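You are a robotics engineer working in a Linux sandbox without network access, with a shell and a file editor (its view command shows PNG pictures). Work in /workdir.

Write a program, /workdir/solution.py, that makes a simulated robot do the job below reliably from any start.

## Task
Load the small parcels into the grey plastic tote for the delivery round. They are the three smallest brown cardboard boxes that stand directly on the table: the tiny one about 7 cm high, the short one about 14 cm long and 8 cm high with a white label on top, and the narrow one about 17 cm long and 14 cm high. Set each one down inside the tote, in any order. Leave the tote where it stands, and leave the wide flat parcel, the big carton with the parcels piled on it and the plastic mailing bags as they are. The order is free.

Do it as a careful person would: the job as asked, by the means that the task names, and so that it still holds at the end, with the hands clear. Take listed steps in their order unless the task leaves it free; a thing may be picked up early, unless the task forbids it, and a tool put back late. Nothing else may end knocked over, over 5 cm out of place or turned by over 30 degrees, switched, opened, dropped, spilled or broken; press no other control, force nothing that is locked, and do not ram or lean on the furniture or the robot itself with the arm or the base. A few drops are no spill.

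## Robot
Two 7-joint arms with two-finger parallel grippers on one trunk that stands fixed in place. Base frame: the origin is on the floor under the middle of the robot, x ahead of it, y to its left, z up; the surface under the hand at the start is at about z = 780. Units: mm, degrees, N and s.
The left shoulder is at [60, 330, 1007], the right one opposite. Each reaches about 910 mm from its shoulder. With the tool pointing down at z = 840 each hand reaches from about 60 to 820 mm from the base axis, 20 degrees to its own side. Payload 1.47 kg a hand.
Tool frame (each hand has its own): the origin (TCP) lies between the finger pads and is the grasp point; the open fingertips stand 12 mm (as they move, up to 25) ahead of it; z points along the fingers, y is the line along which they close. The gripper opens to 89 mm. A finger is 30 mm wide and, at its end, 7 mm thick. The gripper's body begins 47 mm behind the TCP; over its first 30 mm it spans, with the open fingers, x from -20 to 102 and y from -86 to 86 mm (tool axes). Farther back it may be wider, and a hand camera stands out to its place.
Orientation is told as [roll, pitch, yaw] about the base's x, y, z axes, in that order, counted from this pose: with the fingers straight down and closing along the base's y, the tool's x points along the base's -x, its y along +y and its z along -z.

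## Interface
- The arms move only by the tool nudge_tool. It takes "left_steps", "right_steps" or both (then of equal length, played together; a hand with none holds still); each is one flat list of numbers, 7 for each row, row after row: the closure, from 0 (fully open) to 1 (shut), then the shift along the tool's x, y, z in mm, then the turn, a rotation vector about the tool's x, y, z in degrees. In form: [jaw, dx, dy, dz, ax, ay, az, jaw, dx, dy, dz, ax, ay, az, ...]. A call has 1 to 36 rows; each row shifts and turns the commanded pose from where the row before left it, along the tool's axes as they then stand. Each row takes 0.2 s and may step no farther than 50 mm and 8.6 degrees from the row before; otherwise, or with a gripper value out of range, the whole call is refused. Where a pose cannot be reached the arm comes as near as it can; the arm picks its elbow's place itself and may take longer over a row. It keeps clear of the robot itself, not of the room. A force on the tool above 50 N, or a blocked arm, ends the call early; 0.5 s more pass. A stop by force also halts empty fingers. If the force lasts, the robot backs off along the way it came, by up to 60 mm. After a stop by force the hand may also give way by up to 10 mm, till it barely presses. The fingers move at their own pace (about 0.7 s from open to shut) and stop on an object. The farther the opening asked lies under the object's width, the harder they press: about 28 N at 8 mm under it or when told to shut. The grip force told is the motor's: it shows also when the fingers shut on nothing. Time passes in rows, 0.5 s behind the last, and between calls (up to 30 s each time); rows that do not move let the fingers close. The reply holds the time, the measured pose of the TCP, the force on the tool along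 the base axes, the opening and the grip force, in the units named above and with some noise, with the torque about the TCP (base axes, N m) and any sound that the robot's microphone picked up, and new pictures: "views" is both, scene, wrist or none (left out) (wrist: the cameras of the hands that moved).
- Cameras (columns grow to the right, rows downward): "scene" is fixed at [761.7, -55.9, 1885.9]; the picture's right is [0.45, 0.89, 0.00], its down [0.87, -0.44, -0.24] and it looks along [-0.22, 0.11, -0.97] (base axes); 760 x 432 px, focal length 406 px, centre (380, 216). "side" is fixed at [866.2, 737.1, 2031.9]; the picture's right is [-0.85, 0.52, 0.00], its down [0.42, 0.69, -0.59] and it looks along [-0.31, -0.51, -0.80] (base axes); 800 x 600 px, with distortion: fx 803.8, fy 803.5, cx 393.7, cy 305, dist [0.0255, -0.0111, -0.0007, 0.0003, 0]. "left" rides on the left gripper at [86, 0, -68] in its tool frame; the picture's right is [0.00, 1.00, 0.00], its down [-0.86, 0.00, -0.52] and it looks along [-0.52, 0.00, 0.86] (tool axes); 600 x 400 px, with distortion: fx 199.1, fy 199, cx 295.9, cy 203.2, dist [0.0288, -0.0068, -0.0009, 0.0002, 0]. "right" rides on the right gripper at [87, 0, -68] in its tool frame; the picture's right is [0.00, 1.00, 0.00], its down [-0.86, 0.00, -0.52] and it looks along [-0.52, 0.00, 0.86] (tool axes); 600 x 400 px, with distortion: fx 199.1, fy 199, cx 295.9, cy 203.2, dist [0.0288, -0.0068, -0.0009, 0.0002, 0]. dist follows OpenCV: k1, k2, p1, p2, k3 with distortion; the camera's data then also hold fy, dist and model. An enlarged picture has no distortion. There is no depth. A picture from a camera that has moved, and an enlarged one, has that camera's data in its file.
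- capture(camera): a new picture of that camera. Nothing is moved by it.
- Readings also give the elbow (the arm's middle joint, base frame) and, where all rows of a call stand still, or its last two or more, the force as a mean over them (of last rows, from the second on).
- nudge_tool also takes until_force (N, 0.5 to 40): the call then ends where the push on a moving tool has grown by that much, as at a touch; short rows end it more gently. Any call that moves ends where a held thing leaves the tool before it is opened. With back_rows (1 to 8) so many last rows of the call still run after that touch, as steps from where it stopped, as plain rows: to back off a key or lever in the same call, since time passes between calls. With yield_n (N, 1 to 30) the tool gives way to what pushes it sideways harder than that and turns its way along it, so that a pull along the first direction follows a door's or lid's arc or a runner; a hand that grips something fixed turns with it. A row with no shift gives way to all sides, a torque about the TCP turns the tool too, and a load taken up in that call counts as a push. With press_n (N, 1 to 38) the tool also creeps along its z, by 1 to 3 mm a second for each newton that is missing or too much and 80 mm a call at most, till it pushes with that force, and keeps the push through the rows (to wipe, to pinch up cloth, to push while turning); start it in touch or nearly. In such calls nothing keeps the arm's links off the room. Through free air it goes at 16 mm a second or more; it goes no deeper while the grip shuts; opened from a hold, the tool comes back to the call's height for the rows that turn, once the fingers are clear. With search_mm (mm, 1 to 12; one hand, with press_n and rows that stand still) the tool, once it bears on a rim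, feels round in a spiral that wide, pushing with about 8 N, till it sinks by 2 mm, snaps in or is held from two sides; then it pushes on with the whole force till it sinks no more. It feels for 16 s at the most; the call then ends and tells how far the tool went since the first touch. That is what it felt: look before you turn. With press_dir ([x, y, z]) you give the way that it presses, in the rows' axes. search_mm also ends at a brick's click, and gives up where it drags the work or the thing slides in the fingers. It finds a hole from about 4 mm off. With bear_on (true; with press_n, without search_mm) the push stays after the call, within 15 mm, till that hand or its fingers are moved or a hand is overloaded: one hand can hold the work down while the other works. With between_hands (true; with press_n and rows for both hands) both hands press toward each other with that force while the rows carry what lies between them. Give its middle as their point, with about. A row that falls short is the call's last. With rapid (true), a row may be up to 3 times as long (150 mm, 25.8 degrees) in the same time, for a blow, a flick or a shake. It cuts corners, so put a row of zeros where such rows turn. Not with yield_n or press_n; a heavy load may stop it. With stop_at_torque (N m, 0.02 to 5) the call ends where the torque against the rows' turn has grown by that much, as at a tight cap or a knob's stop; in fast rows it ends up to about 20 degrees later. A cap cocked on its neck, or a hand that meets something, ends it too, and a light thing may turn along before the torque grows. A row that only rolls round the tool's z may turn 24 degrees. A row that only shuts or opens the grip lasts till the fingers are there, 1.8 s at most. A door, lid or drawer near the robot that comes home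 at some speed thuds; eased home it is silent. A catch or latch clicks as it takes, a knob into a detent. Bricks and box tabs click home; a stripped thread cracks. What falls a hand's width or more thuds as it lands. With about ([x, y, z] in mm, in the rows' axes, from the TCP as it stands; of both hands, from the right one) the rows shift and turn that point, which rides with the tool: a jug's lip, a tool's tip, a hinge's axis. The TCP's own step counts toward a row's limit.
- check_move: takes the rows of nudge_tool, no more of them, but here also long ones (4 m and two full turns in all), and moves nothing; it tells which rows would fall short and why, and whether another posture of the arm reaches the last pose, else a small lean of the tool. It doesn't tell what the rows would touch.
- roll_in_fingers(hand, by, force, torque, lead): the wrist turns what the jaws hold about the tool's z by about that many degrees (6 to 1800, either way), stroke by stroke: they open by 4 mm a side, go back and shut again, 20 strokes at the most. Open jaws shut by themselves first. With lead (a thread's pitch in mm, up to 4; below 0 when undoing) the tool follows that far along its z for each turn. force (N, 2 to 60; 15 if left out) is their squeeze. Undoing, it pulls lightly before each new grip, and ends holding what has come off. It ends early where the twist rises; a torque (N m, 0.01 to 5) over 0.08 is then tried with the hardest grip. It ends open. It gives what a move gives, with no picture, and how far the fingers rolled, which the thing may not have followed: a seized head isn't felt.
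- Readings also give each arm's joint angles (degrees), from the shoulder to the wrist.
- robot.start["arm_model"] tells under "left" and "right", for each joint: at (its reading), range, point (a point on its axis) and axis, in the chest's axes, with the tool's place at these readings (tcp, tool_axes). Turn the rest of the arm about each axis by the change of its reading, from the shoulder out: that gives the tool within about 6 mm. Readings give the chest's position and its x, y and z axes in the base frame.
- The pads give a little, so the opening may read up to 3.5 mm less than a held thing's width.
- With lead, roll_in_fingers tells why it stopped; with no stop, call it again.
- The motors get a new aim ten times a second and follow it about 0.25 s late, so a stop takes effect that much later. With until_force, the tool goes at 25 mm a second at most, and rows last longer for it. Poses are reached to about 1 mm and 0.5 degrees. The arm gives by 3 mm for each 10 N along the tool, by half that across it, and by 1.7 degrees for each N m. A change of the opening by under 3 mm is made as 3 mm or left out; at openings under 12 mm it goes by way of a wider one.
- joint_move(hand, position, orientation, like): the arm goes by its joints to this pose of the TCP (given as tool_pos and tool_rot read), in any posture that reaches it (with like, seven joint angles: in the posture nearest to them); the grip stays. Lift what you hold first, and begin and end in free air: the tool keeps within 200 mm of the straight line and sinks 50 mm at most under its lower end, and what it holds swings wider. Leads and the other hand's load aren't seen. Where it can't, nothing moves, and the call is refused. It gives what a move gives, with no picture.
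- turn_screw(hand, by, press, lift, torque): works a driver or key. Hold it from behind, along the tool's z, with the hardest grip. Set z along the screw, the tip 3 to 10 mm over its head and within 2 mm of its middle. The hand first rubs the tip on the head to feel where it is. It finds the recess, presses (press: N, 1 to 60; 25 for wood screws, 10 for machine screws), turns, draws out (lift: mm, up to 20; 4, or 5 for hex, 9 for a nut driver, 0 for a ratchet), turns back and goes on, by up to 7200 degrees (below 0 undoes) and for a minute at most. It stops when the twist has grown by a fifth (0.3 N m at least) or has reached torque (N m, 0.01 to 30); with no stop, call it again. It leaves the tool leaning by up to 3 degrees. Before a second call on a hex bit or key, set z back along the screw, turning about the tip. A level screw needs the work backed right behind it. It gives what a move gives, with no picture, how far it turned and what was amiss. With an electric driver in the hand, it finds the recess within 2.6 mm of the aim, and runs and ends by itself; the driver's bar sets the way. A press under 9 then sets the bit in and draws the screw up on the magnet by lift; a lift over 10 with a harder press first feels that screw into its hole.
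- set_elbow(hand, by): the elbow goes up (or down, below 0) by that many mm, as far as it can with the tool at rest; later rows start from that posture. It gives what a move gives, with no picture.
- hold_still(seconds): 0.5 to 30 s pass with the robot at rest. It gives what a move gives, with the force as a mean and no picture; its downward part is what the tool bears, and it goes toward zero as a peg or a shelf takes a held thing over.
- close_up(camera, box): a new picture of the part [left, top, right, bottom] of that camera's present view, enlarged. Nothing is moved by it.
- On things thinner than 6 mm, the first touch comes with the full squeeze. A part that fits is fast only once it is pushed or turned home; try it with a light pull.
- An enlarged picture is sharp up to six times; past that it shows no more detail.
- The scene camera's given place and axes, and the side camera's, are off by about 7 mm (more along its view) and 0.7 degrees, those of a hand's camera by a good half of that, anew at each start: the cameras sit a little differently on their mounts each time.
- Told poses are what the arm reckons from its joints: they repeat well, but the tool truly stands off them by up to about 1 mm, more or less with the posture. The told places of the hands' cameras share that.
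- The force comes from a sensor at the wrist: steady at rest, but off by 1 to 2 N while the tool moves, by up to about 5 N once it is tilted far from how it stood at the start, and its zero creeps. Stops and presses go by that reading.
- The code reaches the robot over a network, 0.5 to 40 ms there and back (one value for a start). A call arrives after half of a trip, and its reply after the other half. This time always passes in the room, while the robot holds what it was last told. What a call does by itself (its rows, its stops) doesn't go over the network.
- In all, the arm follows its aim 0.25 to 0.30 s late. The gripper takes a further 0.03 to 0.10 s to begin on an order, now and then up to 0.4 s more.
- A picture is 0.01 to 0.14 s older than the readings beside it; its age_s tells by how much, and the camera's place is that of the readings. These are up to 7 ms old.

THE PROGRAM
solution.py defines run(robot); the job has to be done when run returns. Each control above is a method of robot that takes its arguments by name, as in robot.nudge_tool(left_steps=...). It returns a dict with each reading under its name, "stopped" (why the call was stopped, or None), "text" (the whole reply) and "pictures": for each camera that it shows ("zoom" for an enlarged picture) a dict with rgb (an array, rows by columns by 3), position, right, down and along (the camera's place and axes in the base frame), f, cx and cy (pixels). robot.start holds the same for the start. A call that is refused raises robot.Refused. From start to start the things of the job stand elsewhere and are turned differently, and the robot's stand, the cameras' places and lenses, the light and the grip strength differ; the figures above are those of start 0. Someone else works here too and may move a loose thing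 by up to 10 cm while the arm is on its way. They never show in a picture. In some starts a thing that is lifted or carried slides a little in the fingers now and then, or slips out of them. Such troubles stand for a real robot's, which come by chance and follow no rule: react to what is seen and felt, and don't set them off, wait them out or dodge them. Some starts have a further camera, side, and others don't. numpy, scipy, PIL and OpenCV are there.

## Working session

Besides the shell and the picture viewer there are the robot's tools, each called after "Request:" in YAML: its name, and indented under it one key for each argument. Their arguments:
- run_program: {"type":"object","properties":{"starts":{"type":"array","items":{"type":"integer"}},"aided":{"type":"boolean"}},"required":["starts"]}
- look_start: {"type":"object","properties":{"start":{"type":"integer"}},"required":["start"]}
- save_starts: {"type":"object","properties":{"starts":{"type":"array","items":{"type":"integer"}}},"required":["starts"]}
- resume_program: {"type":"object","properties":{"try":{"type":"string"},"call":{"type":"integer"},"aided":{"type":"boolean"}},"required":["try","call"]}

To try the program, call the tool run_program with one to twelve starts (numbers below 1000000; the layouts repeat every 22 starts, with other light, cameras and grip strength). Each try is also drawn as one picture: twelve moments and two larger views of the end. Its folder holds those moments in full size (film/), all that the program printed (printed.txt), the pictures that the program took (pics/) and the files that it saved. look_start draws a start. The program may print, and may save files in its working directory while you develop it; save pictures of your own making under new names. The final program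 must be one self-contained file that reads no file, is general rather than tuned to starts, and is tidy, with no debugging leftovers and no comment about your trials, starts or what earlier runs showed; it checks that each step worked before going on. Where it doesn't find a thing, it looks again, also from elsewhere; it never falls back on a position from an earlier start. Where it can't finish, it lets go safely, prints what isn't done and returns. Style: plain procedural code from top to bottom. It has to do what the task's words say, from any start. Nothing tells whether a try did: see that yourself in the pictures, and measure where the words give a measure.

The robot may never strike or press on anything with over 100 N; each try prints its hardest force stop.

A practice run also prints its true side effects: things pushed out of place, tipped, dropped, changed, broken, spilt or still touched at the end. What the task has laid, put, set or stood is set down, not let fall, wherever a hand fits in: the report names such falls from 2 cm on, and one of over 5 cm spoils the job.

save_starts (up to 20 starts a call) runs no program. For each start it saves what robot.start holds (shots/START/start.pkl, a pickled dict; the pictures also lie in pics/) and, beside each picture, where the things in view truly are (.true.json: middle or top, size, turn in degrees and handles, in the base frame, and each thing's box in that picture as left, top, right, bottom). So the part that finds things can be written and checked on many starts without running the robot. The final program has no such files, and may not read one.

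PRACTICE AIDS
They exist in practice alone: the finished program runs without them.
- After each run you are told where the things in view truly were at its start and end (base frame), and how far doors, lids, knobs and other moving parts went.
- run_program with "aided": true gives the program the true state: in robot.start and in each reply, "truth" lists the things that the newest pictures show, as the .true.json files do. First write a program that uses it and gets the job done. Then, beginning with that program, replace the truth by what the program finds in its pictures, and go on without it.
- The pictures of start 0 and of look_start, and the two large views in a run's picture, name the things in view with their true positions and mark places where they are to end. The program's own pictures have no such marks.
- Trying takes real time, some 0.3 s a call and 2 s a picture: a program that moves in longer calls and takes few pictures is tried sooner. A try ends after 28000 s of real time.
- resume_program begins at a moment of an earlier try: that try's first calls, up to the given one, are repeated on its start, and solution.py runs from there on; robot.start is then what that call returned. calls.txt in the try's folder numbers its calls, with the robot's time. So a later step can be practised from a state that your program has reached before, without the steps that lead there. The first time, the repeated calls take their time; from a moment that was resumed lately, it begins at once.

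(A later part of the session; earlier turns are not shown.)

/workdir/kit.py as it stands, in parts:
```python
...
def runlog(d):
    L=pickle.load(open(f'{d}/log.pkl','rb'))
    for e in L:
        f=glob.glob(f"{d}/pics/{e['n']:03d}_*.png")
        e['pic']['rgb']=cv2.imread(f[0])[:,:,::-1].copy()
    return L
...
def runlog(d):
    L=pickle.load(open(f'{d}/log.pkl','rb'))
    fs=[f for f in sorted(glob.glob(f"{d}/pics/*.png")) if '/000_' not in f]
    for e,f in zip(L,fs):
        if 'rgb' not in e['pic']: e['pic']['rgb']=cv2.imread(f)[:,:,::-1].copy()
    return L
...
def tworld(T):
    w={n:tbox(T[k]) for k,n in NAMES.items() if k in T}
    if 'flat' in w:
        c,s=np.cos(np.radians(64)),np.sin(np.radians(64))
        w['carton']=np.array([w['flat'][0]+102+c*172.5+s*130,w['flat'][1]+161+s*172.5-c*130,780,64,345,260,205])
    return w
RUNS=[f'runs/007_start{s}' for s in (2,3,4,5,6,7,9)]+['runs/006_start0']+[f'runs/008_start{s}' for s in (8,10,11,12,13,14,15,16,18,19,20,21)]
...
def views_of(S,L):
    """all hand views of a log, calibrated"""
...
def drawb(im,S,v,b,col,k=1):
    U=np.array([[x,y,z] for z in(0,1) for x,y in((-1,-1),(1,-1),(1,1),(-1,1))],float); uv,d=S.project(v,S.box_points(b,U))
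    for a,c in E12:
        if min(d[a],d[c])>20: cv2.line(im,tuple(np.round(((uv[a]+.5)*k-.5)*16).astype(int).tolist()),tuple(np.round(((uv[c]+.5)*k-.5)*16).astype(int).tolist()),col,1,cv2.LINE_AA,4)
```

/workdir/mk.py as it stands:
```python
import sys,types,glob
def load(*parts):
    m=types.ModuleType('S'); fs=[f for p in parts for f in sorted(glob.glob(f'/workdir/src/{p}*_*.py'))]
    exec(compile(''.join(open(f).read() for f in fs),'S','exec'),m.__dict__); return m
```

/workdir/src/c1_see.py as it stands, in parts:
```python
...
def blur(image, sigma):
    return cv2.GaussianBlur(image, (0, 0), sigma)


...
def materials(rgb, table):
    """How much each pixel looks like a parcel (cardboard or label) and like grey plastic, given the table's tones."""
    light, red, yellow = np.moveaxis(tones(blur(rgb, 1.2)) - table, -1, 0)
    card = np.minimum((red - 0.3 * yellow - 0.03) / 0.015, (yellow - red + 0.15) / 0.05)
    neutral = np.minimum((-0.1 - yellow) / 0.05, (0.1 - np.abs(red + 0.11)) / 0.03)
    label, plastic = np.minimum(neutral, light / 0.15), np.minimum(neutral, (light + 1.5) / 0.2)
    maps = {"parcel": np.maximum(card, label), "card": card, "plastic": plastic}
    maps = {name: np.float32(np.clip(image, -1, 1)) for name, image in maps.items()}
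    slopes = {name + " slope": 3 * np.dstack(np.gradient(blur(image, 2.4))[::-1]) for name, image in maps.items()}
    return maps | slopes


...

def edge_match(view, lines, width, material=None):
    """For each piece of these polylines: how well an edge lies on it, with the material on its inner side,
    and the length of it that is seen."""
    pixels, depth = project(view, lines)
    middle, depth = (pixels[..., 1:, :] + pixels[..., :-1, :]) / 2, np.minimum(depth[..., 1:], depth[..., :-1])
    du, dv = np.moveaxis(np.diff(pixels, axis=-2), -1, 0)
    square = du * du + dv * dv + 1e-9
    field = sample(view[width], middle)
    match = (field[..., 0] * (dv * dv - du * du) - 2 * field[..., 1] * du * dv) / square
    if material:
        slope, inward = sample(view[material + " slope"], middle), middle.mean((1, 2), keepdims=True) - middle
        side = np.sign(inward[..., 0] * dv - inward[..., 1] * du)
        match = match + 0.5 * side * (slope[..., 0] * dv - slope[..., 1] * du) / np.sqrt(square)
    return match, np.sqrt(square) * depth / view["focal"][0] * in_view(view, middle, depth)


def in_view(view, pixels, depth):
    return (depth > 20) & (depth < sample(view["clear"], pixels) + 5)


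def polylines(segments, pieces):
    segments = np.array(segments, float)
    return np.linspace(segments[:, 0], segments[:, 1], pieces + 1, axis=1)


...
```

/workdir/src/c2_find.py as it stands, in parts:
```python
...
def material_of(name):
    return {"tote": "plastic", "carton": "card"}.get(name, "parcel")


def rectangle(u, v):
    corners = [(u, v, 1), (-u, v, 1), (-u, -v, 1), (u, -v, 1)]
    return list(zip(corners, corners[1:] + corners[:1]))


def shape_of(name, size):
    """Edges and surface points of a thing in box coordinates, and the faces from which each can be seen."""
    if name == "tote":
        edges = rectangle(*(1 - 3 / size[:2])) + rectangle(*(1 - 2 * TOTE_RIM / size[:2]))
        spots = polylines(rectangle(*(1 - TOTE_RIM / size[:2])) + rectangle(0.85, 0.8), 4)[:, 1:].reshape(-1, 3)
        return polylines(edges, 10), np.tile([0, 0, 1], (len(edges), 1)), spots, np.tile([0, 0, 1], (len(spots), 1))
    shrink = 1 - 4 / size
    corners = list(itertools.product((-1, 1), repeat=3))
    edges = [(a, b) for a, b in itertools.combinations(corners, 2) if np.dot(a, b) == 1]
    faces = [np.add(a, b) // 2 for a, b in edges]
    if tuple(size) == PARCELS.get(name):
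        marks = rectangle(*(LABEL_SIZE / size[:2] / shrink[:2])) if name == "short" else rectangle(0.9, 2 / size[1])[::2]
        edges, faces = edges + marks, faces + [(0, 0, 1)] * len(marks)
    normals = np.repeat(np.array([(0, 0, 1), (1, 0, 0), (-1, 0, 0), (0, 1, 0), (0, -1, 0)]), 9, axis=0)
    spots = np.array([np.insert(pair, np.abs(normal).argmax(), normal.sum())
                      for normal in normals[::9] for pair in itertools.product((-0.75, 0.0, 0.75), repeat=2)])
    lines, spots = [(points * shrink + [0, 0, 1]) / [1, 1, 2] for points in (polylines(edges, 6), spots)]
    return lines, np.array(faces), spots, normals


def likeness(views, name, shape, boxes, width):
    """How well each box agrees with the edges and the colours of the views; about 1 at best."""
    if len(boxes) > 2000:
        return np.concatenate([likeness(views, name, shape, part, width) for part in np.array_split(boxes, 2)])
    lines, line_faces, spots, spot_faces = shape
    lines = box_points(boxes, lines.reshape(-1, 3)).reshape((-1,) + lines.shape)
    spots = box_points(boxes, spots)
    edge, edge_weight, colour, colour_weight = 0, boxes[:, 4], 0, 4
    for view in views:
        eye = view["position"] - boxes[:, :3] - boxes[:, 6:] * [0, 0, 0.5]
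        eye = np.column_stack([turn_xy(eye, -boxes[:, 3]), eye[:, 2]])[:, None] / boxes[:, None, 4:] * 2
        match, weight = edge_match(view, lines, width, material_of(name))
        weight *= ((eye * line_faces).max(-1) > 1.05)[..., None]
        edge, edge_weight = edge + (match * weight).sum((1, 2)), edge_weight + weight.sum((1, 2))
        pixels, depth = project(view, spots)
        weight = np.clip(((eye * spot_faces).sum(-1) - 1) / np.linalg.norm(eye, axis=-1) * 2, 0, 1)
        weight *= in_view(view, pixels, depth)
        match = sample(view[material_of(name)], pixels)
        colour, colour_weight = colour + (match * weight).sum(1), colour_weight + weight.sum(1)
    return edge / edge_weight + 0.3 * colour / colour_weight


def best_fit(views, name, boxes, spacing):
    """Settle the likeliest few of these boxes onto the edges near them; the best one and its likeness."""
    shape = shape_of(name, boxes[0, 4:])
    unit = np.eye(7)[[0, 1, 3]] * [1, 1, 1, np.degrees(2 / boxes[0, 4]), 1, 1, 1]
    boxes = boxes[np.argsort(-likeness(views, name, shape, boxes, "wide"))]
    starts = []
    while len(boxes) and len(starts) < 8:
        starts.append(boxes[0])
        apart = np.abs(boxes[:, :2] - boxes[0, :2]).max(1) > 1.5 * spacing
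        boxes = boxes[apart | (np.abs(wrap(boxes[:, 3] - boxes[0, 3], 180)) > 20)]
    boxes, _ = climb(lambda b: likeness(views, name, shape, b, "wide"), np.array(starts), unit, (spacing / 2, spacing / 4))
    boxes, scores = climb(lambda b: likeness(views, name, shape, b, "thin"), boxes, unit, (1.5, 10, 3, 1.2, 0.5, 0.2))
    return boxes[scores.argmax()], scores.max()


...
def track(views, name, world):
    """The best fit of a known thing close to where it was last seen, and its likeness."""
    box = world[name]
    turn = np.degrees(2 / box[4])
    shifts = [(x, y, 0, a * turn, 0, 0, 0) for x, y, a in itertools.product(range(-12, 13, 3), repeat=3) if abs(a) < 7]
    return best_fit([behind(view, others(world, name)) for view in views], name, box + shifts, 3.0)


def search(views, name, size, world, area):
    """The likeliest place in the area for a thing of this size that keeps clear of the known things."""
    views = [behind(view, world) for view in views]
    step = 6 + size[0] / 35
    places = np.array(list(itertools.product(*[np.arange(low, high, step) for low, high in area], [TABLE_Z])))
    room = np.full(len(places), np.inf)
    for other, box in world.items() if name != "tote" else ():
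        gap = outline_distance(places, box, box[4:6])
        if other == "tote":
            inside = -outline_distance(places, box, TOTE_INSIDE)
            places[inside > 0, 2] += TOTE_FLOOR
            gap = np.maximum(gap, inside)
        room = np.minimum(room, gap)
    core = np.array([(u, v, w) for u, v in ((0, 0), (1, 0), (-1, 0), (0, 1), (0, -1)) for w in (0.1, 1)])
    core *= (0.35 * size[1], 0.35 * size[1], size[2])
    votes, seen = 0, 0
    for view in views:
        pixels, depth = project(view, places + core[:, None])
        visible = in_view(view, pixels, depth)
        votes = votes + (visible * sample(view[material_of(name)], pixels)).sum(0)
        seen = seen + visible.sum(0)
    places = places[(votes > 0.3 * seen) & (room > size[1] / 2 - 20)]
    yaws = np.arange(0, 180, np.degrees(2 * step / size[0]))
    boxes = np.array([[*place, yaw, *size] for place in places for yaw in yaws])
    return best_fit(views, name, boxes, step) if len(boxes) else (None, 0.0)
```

```bash
cd /workdir; python3 - <<'E'
s=open('/workdir/src/c1_see.py').read()
s=s.replace('''    label, plastic = np.minimum(neutral, light / 0.15), np.minimum(neutral, (light + 1.5) / 0.2)
''','''    label, plastic = np.minimum(neutral, light / 0.15), np.minimum(neutral, 0.5 + (light - blur(light, 8)) / 0.2)
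''')
s=s.replace("def edge_match(view, lines, width, material=None):","def edge_match(view, lines, width, material=None, sides=None):").replace("side = np.sign(inward","side = sides[:, None] * np.sign(inward")
open('/workdir/src/c1_see.py','w').write(s)
s=open('/workdir/src/c2_find.py').read()
s=s.replace('''        spots = polylines(rectangle(*(1 - TOTE_RIM / size[:2])) + rectangle(0.85, 0.8), 4)[:, 1:].reshape(-1, 3)
        return polylines(edges, 10), np.tile([0, 0, 1], (len(edges), 1)), spots, np.tile([0, 0, 1], (len(spots), 1))
''','''        spots = polylines(rectangle(*(1 - (TOTE_RIM + 1) / size[:2])), 8)[:, 1:].reshape(-1, 3)
        return polylines(edges, 10), np.array([[0, 0, 1]]), np.repeat([1, -1], 4), spots, np.array([[0, 0, 1]])
''').replace("return lines, np.array(faces), spots, normals","return lines, np.array(faces), np.ones(len(lines)), spots, normals")
s=s.replace("lines, line_faces, spots, spot_faces = shape","lines, line_faces, sides, spots, spot_faces = shape").replace("width, material_of(name))","width, material_of(name), sides)")
s=s.replace("        weight *= in_view(view, pixels, depth)\n","        weight = weight * in_view(view, pixels, depth)\n")
s=s.replace("(votes > 0.3 * seen)","(votes > 0.2 * seen)").replace("(1.5, 10, 3, 1.2, 0.5, 0.2)","(3, 1.2, 0.5, 0.2)")
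open('/workdir/src/c2_find.py','w').write(s)
E
OMP_NUM_THREADS=1 python3 c9.py 2>&1 | cut -c1-100| tail -34
```

```text
007_start2 0.64 [2.49 8.84] -0.3 [5.17 0.08 0.16]
007_start3 0.66 [-1.51  9.8 ] 0.5 [4.59 0.13 0.26]
007_start4 0.75 [ 6.04 -2.17] -1.0 [4.75 0.06 0.17]
007_start5 0.71 [ 5.14 -0.41] 0.3 [4.64 0.09 0.21]
007_start6 0.67 [19.37  8.44] 0.1 [4.88 0.09 0.17]
007_start7 0.77 [5.14 0.79] -0.3 [4.67 0.1  0.22]
007_start9 0.82 [-4.47  3.44] 0.6 [4.57 0.13 0.24]
006_start0 0.77 [-3.07  1.29] 0.6 [4.56 0.08 0.19]
008_start8 0.68 [-7.63 17.76] 0.2 [4.66 0.12 0.21]
008_start10 0.78 [5.3  4.64] 0.8 [4.92 0.08 0.17]
008_start11 0.8 [-0.81 -3.27] -0.3 [4.75 0.08 0.22]
008_start12 0.73 [10.4  -7.93] -0.0 [4.77 0.1  0.22]
008_start13 0.64 [25.23 17.06] -0.0 [4.68 0.12 0.26]
008_start14 0.79 [ 1.49 14.36] -0.7 [4.47 0.06 0.17]
008_start15 0.82 [ 4.64 -2.87] -0.7 [4.77 0.11 0.24]
008_start16 0.72 [-2.17 -0.21] -0.2 [4.6  0.1  0.13]
008_start18 0.7 [-18.64  -3.77] 0.4 [4.77 0.06 0.16]
008_start19 0.7 [-2.07 10.7 ] 0.1 [4.7  0.06 0.14]
008_start20 0.78 [ 3.04 -4.07] -0.1 [4.81 0.12 0.2 ]
008_start21 0.79 [-6.23 -5.37] -0.4 [4.59 0.14 0.23]
008_start10:short 0.46 [  -3.46 -119.92   -0.53] 0.83 [ 0.6   2.24 -0.38]
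007_start2:narrow 0.57 [-0.    7.84 -0.29] 0.66 [-1.06 -1.02  0.41]
007_start6:short 0.68 [ 0.11  6.11 -0.36] 0.76 [ 0.81  0.15 -0.33]
008_start8:tiny 0.62 [-2.6   5.96 -0.19] 0.67 [0.7  0.71 0.09]
008_start8:short 0.69 [-2.39  5.81  0.05] 0.74 [-2.89  0.95  0.37]
008_start13:tiny 0.58 [-1.29  5.71 -0.57] 0.65 [ 1.11 -0.05 -0.  ]
[0.46 0.55 0.57 0.58 0.58 0.58 0.58 0.58 0.61 0.61 0.62 0.62 0.62 0.63 0.63 0.63 0.64 0.65 0.65 0.65
008_start13:narrow 0.61 [ 2.3   5.34 -0.69] 0.68 [ 1.8   3.84 -0.63]
008_start8:short 0.69 [-2.39  5.81  0.05] 0.74 [-2.89  0.95  0.37]
007_start7:narrow 0.75 [-0.5  -0.02  0.22] 0.7 [-0.2   2.74  0.33]
008_start20:narrow 0.66 [ 0.6  -0.92  0.46] 0.67 [-2.56  1.98 -0.21]
008_start15:tiny 0.72 [0.11 0.15 0.83] 0.68 [-2.39  0.45 -0.07]
008_start10:short 0.46 [  -3.46 -119.92   -0.53] 0.83 [ 0.6   2.24 -0.38]
[0.61 0.61 0.62 0.64 0.64 0.65 0.66 0.66 0.67 0.67 0.67 0.67 0.67 0.68 0.68 0.68 0.69 0.69 0.69 0.69
```

```bash
cd /workdir
grep -h "changed by" runs/008_start19/calls.txt | head -3 | cut -c1-600; head -c 600 runs/008_start19/calls.txt; echo; grep -h -A0 "stop=stopped" runs/007_start6/trace.txt | sed -n 5,6p | cut -c100-420; grep -rh "stopped" runs/00[345]*/printed.txt | head -3 | cut -c1-900
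cat > c4.py <<'E'
from kit import *
import mk,time; S=mk.load('a','b','c','d','e')
ims=[]
for d in (RUNS[3],RUNS[13],RUNS[18]):
    L=runlog(d); V=views_of(S,L); T=tworld(L[4]['truth']); SV=[v for v in V if v['tag'][:4]=='surv']
    c,s=S.search(SV,'carton',S.CARTON_SIZE,{n:T[n] for n in('tote','flat')},S.TABLE_AREA)
    t,s=S.track(SV,'tiny',T); c[:2]+=(T['tiny']-t)[:2]
    for tag in('high_tiny','low_tiny'):
        v=[v for v in V if v['tag']==tag][0]
        im=cv2.resize(np.clip(v['rgb']*1.5,0,255).astype(np.uint8),None,fx=2,fy=2); drawb(im,S,v,T['carton'],(0,255,0),2); drawb(im,S,v,c,(255,0,0),2)
        ims.append(im[100:700,450:1050])
cv2.imwrite('my/a.png',np.hstack([np.vstack(ims[i:i+2]) for i in(0,2,4)])[::,::,::-1])
E
python3 c4.py && python3 -c "
import cv2;i=cv2.imread('my/a.png');cv2.imwrite('my/a.png',cv2.resize(i,None,fx=.75,fy=.75,interpolation=cv2.INTER_AREA))"
```

```text
1 7.2 s nudge_tool
2 13.0 s nudge_tool
3 13.0 s capture
4 16.0 s nudge_tool
5 16.0 s capture
6 19.0 s nudge_tool
7 19.0 s capture
8 21.2 s nudge_tool
9 21.2 s capture
10 24.4 s nudge_tool
11 24.4 s capture
12 32.2 s nudge_tool
13 33.1 s set_elbow
14 33.1 s capture
15 34.9 s nudge_tool
16 34.9 s capture
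17 34.9 s close_up
18 38.7 s nudge_tool
19 40.0 s nudge_tool
20 40.0 s capture
21 42.8 s nudge_tool
22 47.0 s nudge_tool
23 47.0 s capture
24 47.0 s capture
25 48.5 s nudge_tool
26 49.9 s nudge_tool
27 51.8 s nudge_tool
28 53.1 s nudge_tool
29 54.5 s nudge_tool
30 54.5 s capture
31 54.6 s captur
, 0.0, -0.9] T=[0.02, 0.01, 0.02] q=[-2, -25, 10, 174, 18, 1, -10] stop=stopped in row 11 (right hand): the force on the tool changed by as much as was asked; the commanded pose now lies on the row's li

## zoom {'stopped': None, '3.36 times; it has an f, cx and cy of its own': '', 'truth': [{'name': 'narrow parcel', 'centre': [683.0, 187.0, 849.0], 'size': [80.0, 168.0, 139.0], 'yaw': 94.0, 'tilt': 0, 'foot_top_z': [780.0, 919.0]}, {'name': 'tote', 'top': [400.0, -250.0, 784.0], 'size': [365.0, 265.0], 'yaw': -90.0}, {'name': 'short parcel', 'centre': [658.0, -91.0, 822.0], 'size': [83.0, 142.0, 85.0], 'yaw': -73.0, 'tilt': 0, 'foot_top_z': [780.0, 865.0]}, {'name': 'tiny parcel', 'centre': [822.0, -148.0, 813.0], 'size': [100.0, 68.0, 66.0], 'yaw': -111.0, 'tilt': 0, 'foot_top_z': [780.0, 846.0]}, {'name': 'tote box', 'centre': [400.0, -250.0, 870.0], 'size': [400.0, 300.0, 180.0], 'yaw': -90.0, 'tilt': 0, 'foot_top_z': [780.0, 960.0]}, {'name': 'right elastic cord', 'centre': [426.0, 731.0, 744.0], 'corners': [[457.0, 737.0, 547.0], [457.0, 737.0, 547.0], [403.0, 728.0, 943.0], [403.0
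## zoom {'stopped': None, '3.35 times; it has an f, cx and cy of its own': '', 'truth': [{'name': 'narrow parcel', 'centre': [683.0, 187.0, 849.0], 'size': [80.0, 168.0, 139.0], 'yaw': 94.0, 'tilt': 0, 'foot_top_z': [780.0, 919.0]}, {'name': 'tote', 'top': [400.0, -250.0, 784.0], 'size': [365.0, 265.0], 'yaw': -90.0}, {'name': 'short parcel', 'centre': [658.0, -91.0, 822.0], 'size': [83.0, 142.0, 85.0], 'yaw': -73.0, 'tilt': 0, 'foot_top_z': [780.0, 865.0]}, {'name': 'tiny parcel', 'centre': [822.0, -148.0, 813.0], 'size': [100.0, 68.0, 66.0], 'yaw': -111.0, 'tilt': 0, 'foot_top_z': [780.0, 846.0]}, {'name': 'tote box', 'centre': [400.0, -250.0, 870.0], 'size': [400.0, 300.0, 180.0], 'yaw': -90.0, 'tilt': 0, 'foot_top_z': [780.0, 960.0]}, {'name': 'right elastic cord', 'centre': [426.0, 731.0, 744.0], 'corners': [[457.0, 737.0, 547.0], [457.0, 737.0, 547.0], [403.0, 728.0, 943.0], [403.0
## zoom {'stopped': None, '1.01 times; it has an f, cx and cy of its own': '', 'truth': [{'name': 'narrow parcel', 'centre': [683.0, 187.0, 849.0], 'size': [80.0, 168.0, 139.0], 'yaw': 94.0, 'tilt': 0, 'foot_top_z': [780.0, 919.0]}, {'name': 'tote', 'top': [400.0, -250.0, 784.0], 'size': [365.0, 265.0], 'yaw': -90.0}, {'name': 'short parcel', 'centre': [658.0, -91.0, 822.0], 'size': [83.0, 142.0, 85.0], 'yaw': -73.0, 'tilt': 0, 'foot_top_z': [780.0, 865.0]}, {'name': 'tiny parcel', 'centre': [822.0, -148.0, 813.0], 'size': [100.0, 68.0, 66.0], 'yaw': -111.0, 'tilt': 0, 'foot_top_z': [780.0, 846.0]}, {'name': 'tote box', 'centre': [400.0, -250.0, 870.0], 'size': [400.0, 300.0, 180.0], 'yaw': -90.0, 'tilt': 0, 'foot_top_z': [780.0, 960.0]}, {'name': 'right elastic cord', 'centre': [426.0, 731.0, 744.0], 'corners': [[457.0, 737.0, 547.0], [457.0, 737.0, 547.0], [403.0, 728.0, 943.0], [403.0
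```

View /workdir/my/a.png

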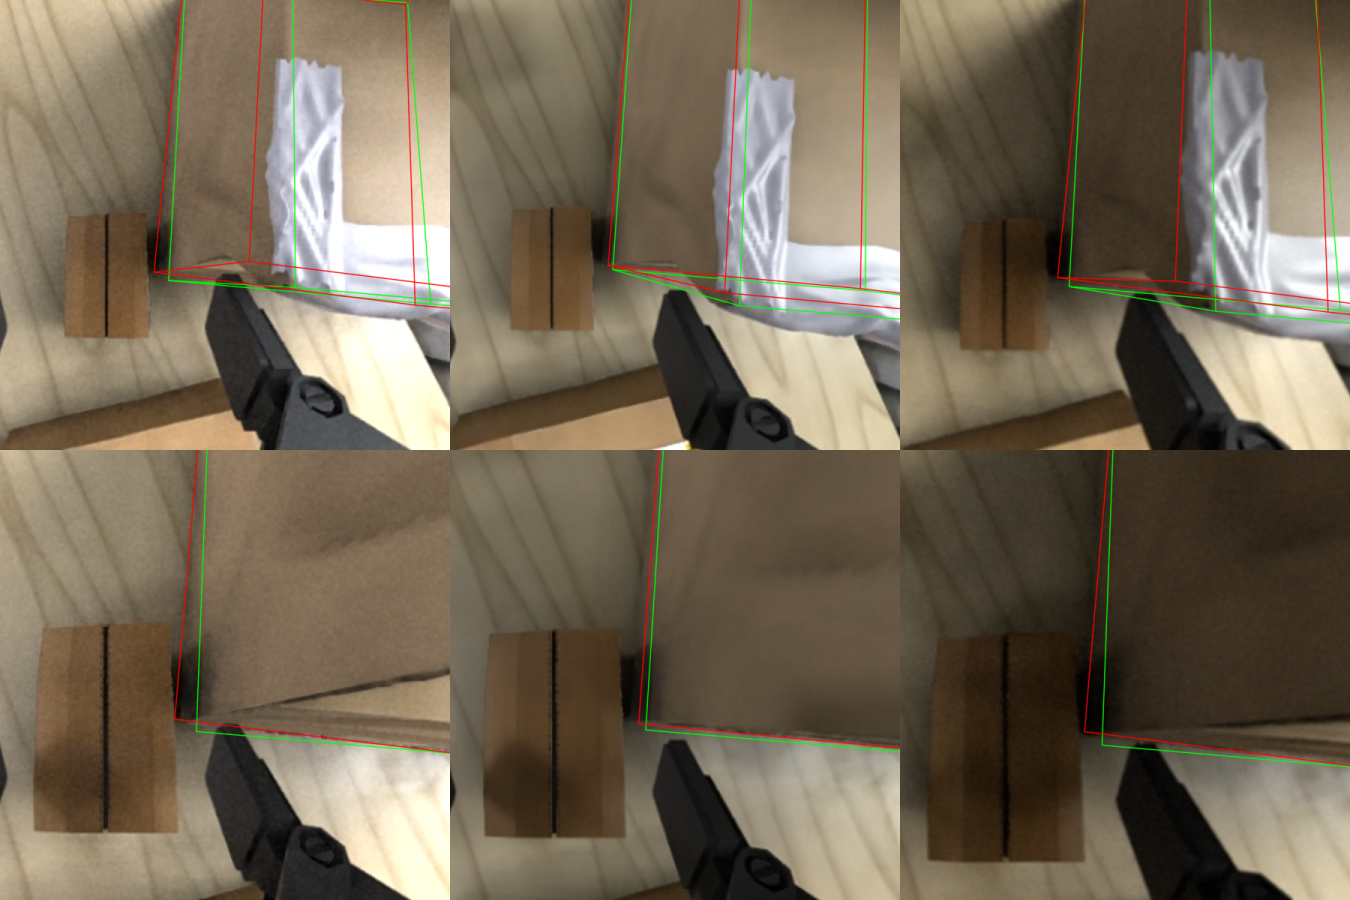

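```bash
cd /workdir && ls && cat src/a_head.py src/b_geom.py
```

```text
build_aided.sh
c1.py
c2.py
c3.py
c4.py
c5.py
c6.py
c7.py
c8.py
c9.py
ev.sh
kit.py
mk.py
mont.py
my
pics
runs
shots
solution.py
src
start0
summ.py
t1.py
t2.py
t3.py
import itertools

import cv2
import numpy as np
from scipy import ndimage
from scipy.spatial.transform import Rotation

TABLE_Z = 780.0
TOTE_FLOOR = 4.0
TOTE_SIZE = (400.0, 300.0, 180.0)
TOTE_INSIDE = (365.0, 265.0)
TOTE_RIM = 12.5
PARCELS = {"tiny": (100.0, 68.0, 66.0), "short": (142.0, 83.0, 85.0), "narrow": (168.0, 80.0, 139.0)}
LABEL_SIZE = (130.0, 75.0)
FLAT_SIZE = (206.0, 146.0, 62.0)
CARTON_SIZE = (345.0, 260.0, 205.0)
PILE_HEIGHT = 500.0
TABLE_AREA = ((200.0, 1150.0), (-650.0, 450.0))

EDGE_CONTRAST = 0.03

FULL_OPENING = 88.7
SHOULDER = {"left": np.array([60.0, 330.0, 1007.0]), "right": np.array([60.0, -330.0, 1007.0])}
WRIST_BACK, WRIST_OFFSET, WRIST_REACH = 247.0, 76.0, 638.0
TRAVEL_Z = 1120.0
TURN_RADIUS = 600.0
PARK = {"left": (330.0, 500.0, 1200.0, 30.0, 0.0), "right": (330.0, -600.0, 1200.0, -45.0, 0.0)}


# ---------------------------------------------------------------- geometry
# A box is [x, y, bottom z, yaw, length, width, height]; its length lies along the yaw.
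# A pose is [x, y, z, heading, tilt]: the heading is where the hand's camera side faces, and the
# tilt swings the fingertips toward that heading about the line along which the jaws close.

def wrap(angle, period=360.0):
    return (angle + period / 2) % period - period / 2


def turn_xy(xy, yaw):
    c, s = np.cos(np.radians(yaw)), np.sin(np.radians(yaw))
    return np.stack([c * xy[..., 0] - s * xy[..., 1], s * xy[..., 0] + c * xy[..., 1]], -1)


def box_points(box, unit):
    """Base-frame points from coordinates that run -1..1 along and across the box and 0..1 up it."""
    box = np.asarray(box, float)[..., None, :]
    xy = box[..., :2] + turn_xy(unit[:, :2] * box[..., 4:6] / 2, box[..., 3])
    return np.concatenate([xy, box[..., 2:3] + unit[:, 2:] * box[..., 6:]], -1)


def outline_distance(points, box, size):
    """Signed horizontal distance from points to a rectangle of this size set at the box."""
    d = np.abs(turn_xy(points[..., :2] - box[..., None, :2], -box[..., None, 3])) - np.asarray(size) / 2
    return np.linalg.norm(np.maximum(d, 0), axis=-1) + np.minimum(d.max(-1), 0)


def column_gap(balls, sideways, top):
    """Least gap between balls (x, y, z, radius) and an upright solid with a level top."""
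    up = balls[..., 2] - top
    gap = np.hypot(np.maximum(sideways, 0), np.maximum(up, 0)) + np.minimum(np.maximum(sideways, up), 0)
    return (gap - balls[..., 3]).min(-1)


def box_gap(balls, box):
    sideways = outline_distance(balls, box, box[..., None, 4:6])
    return column_gap(balls, sideways, box[..., None, 2] + box[..., None, 6])


def tote_gap(balls, tote):
    sideways = np.maximum(outline_distance(balls, tote, tote[4:6]), -outline_distance(balls, tote, TOTE_INSIDE))
    return column_gap(balls, sideways, tote[2] + tote[6])


def in_tote(box, tote):
    return outline_distance(box[None, :3], tote, TOTE_INSIDE)[0] < 0


def tool_axes(pose):
    """Rotation matrices whose columns are the tool's x, y and z."""
    h, t = np.radians(pose[..., 3]), np.radians(pose[..., 4])
    x = np.stack([np.cos(h) * np.cos(t), np.sin(h) * np.cos(t), np.sin(t)], -1)
    z = np.stack([np.cos(h) * np.sin(t), np.sin(h) * np.sin(t), -np.cos(t)], -1)
    return np.stack([x, np.cross(z, x), z], -1)


def wrist_place(hand, position, axis):
    """Where the wrist joint lies for a tool along this axis, with its offset turned to the shoulder."""
    back = position - WRIST_BACK * axis
    inward = SHOULDER[hand] - back
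    inward -= axis * np.sum(inward * axis, -1, keepdims=True)
    return back + WRIST_OFFSET * inward / np.linalg.norm(inward, axis=-1, keepdims=True)


def stretch(hand, position, axis):
    """How far the wrist would lie beyond comfortable reach (below 0: within it)."""
    return np.linalg.norm(wrist_place(hand, position, axis) - SHOULDER[hand], axis=-1) - WRIST_REACH


def bearing(hand, pose):
    return np.degrees(np.arctan2(pose[..., 1] - SHOULDER[hand][1], pose[..., 0] - SHOULDER[hand][0]))


def twist(hand, pose):
    """The heading counted from the middle of the last joint's range."""
    return wrap(pose[..., 3] - bearing(hand, pose))


def hand_balls(hand, pose, opening):
    """Balls (x, y, z, radius) that cover the fingers, the palm, the camera, the wrist and the forearm."""
    finger = [(x, y, z, r) for x in (-11, 11) for y, z, r in ((4, 12, 4), (7, -2, 7), (7, -18, 7), (11, -34, 10))]
    finger += [(0, 21, -52, 13), (0, 30, -70, 13), (0, 15, -86, 11)]
    balls = [(x, side * (opening / 2 + y), z, r) for x, y, z, r in finger for side in (-1, 1)]
    balls += [(x, y, z, 17) for x in (-17, 17) for y in (-39, 0, 39) for z in (-66, -95, -125)]
    balls += [(-42, -10, -102, 18), (-42, 10, -102, 18), (86, 0, -68, 19), (66, 0, -92, 9), (48, 0, -112, 9)]
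    balls += [(0, 0, z, 50) for z in (-165, -200, -240)]
    balls = np.array(balls, float)
    axes = tool_axes(pose)
    centres = pose[..., None, :3] + balls[:, :3] @ np.swapaxes(axes, -1, -2)
    wrist = wrist_place(hand, pose[..., :3], axes[..., 2])[..., None, :]
    forearm = wrist + np.array([[0.0], [0.12], [0.25]]) * (SHOULDER[hand] + [0, 0, 200] - wrist)
    centres = np.concatenate([centres, forearm], -2)
    radii = np.broadcast_to(np.append(balls[:, 3], [50] * 3), centres.shape[:-1])
    return np.concatenate([centres, radii[..., None]], -1)


def parcel_balls(box):
    """Points round the foot of a parcel, as balls without radius."""
    ring = [(u, v, 0.1) for u in np.linspace(-1, 1, 7) for v in (-1, 0, 1)]
    points = box_points(box, np.array(ring))
    return np.concatenate([points, np.zeros_like(points[..., :1])], -1)
```

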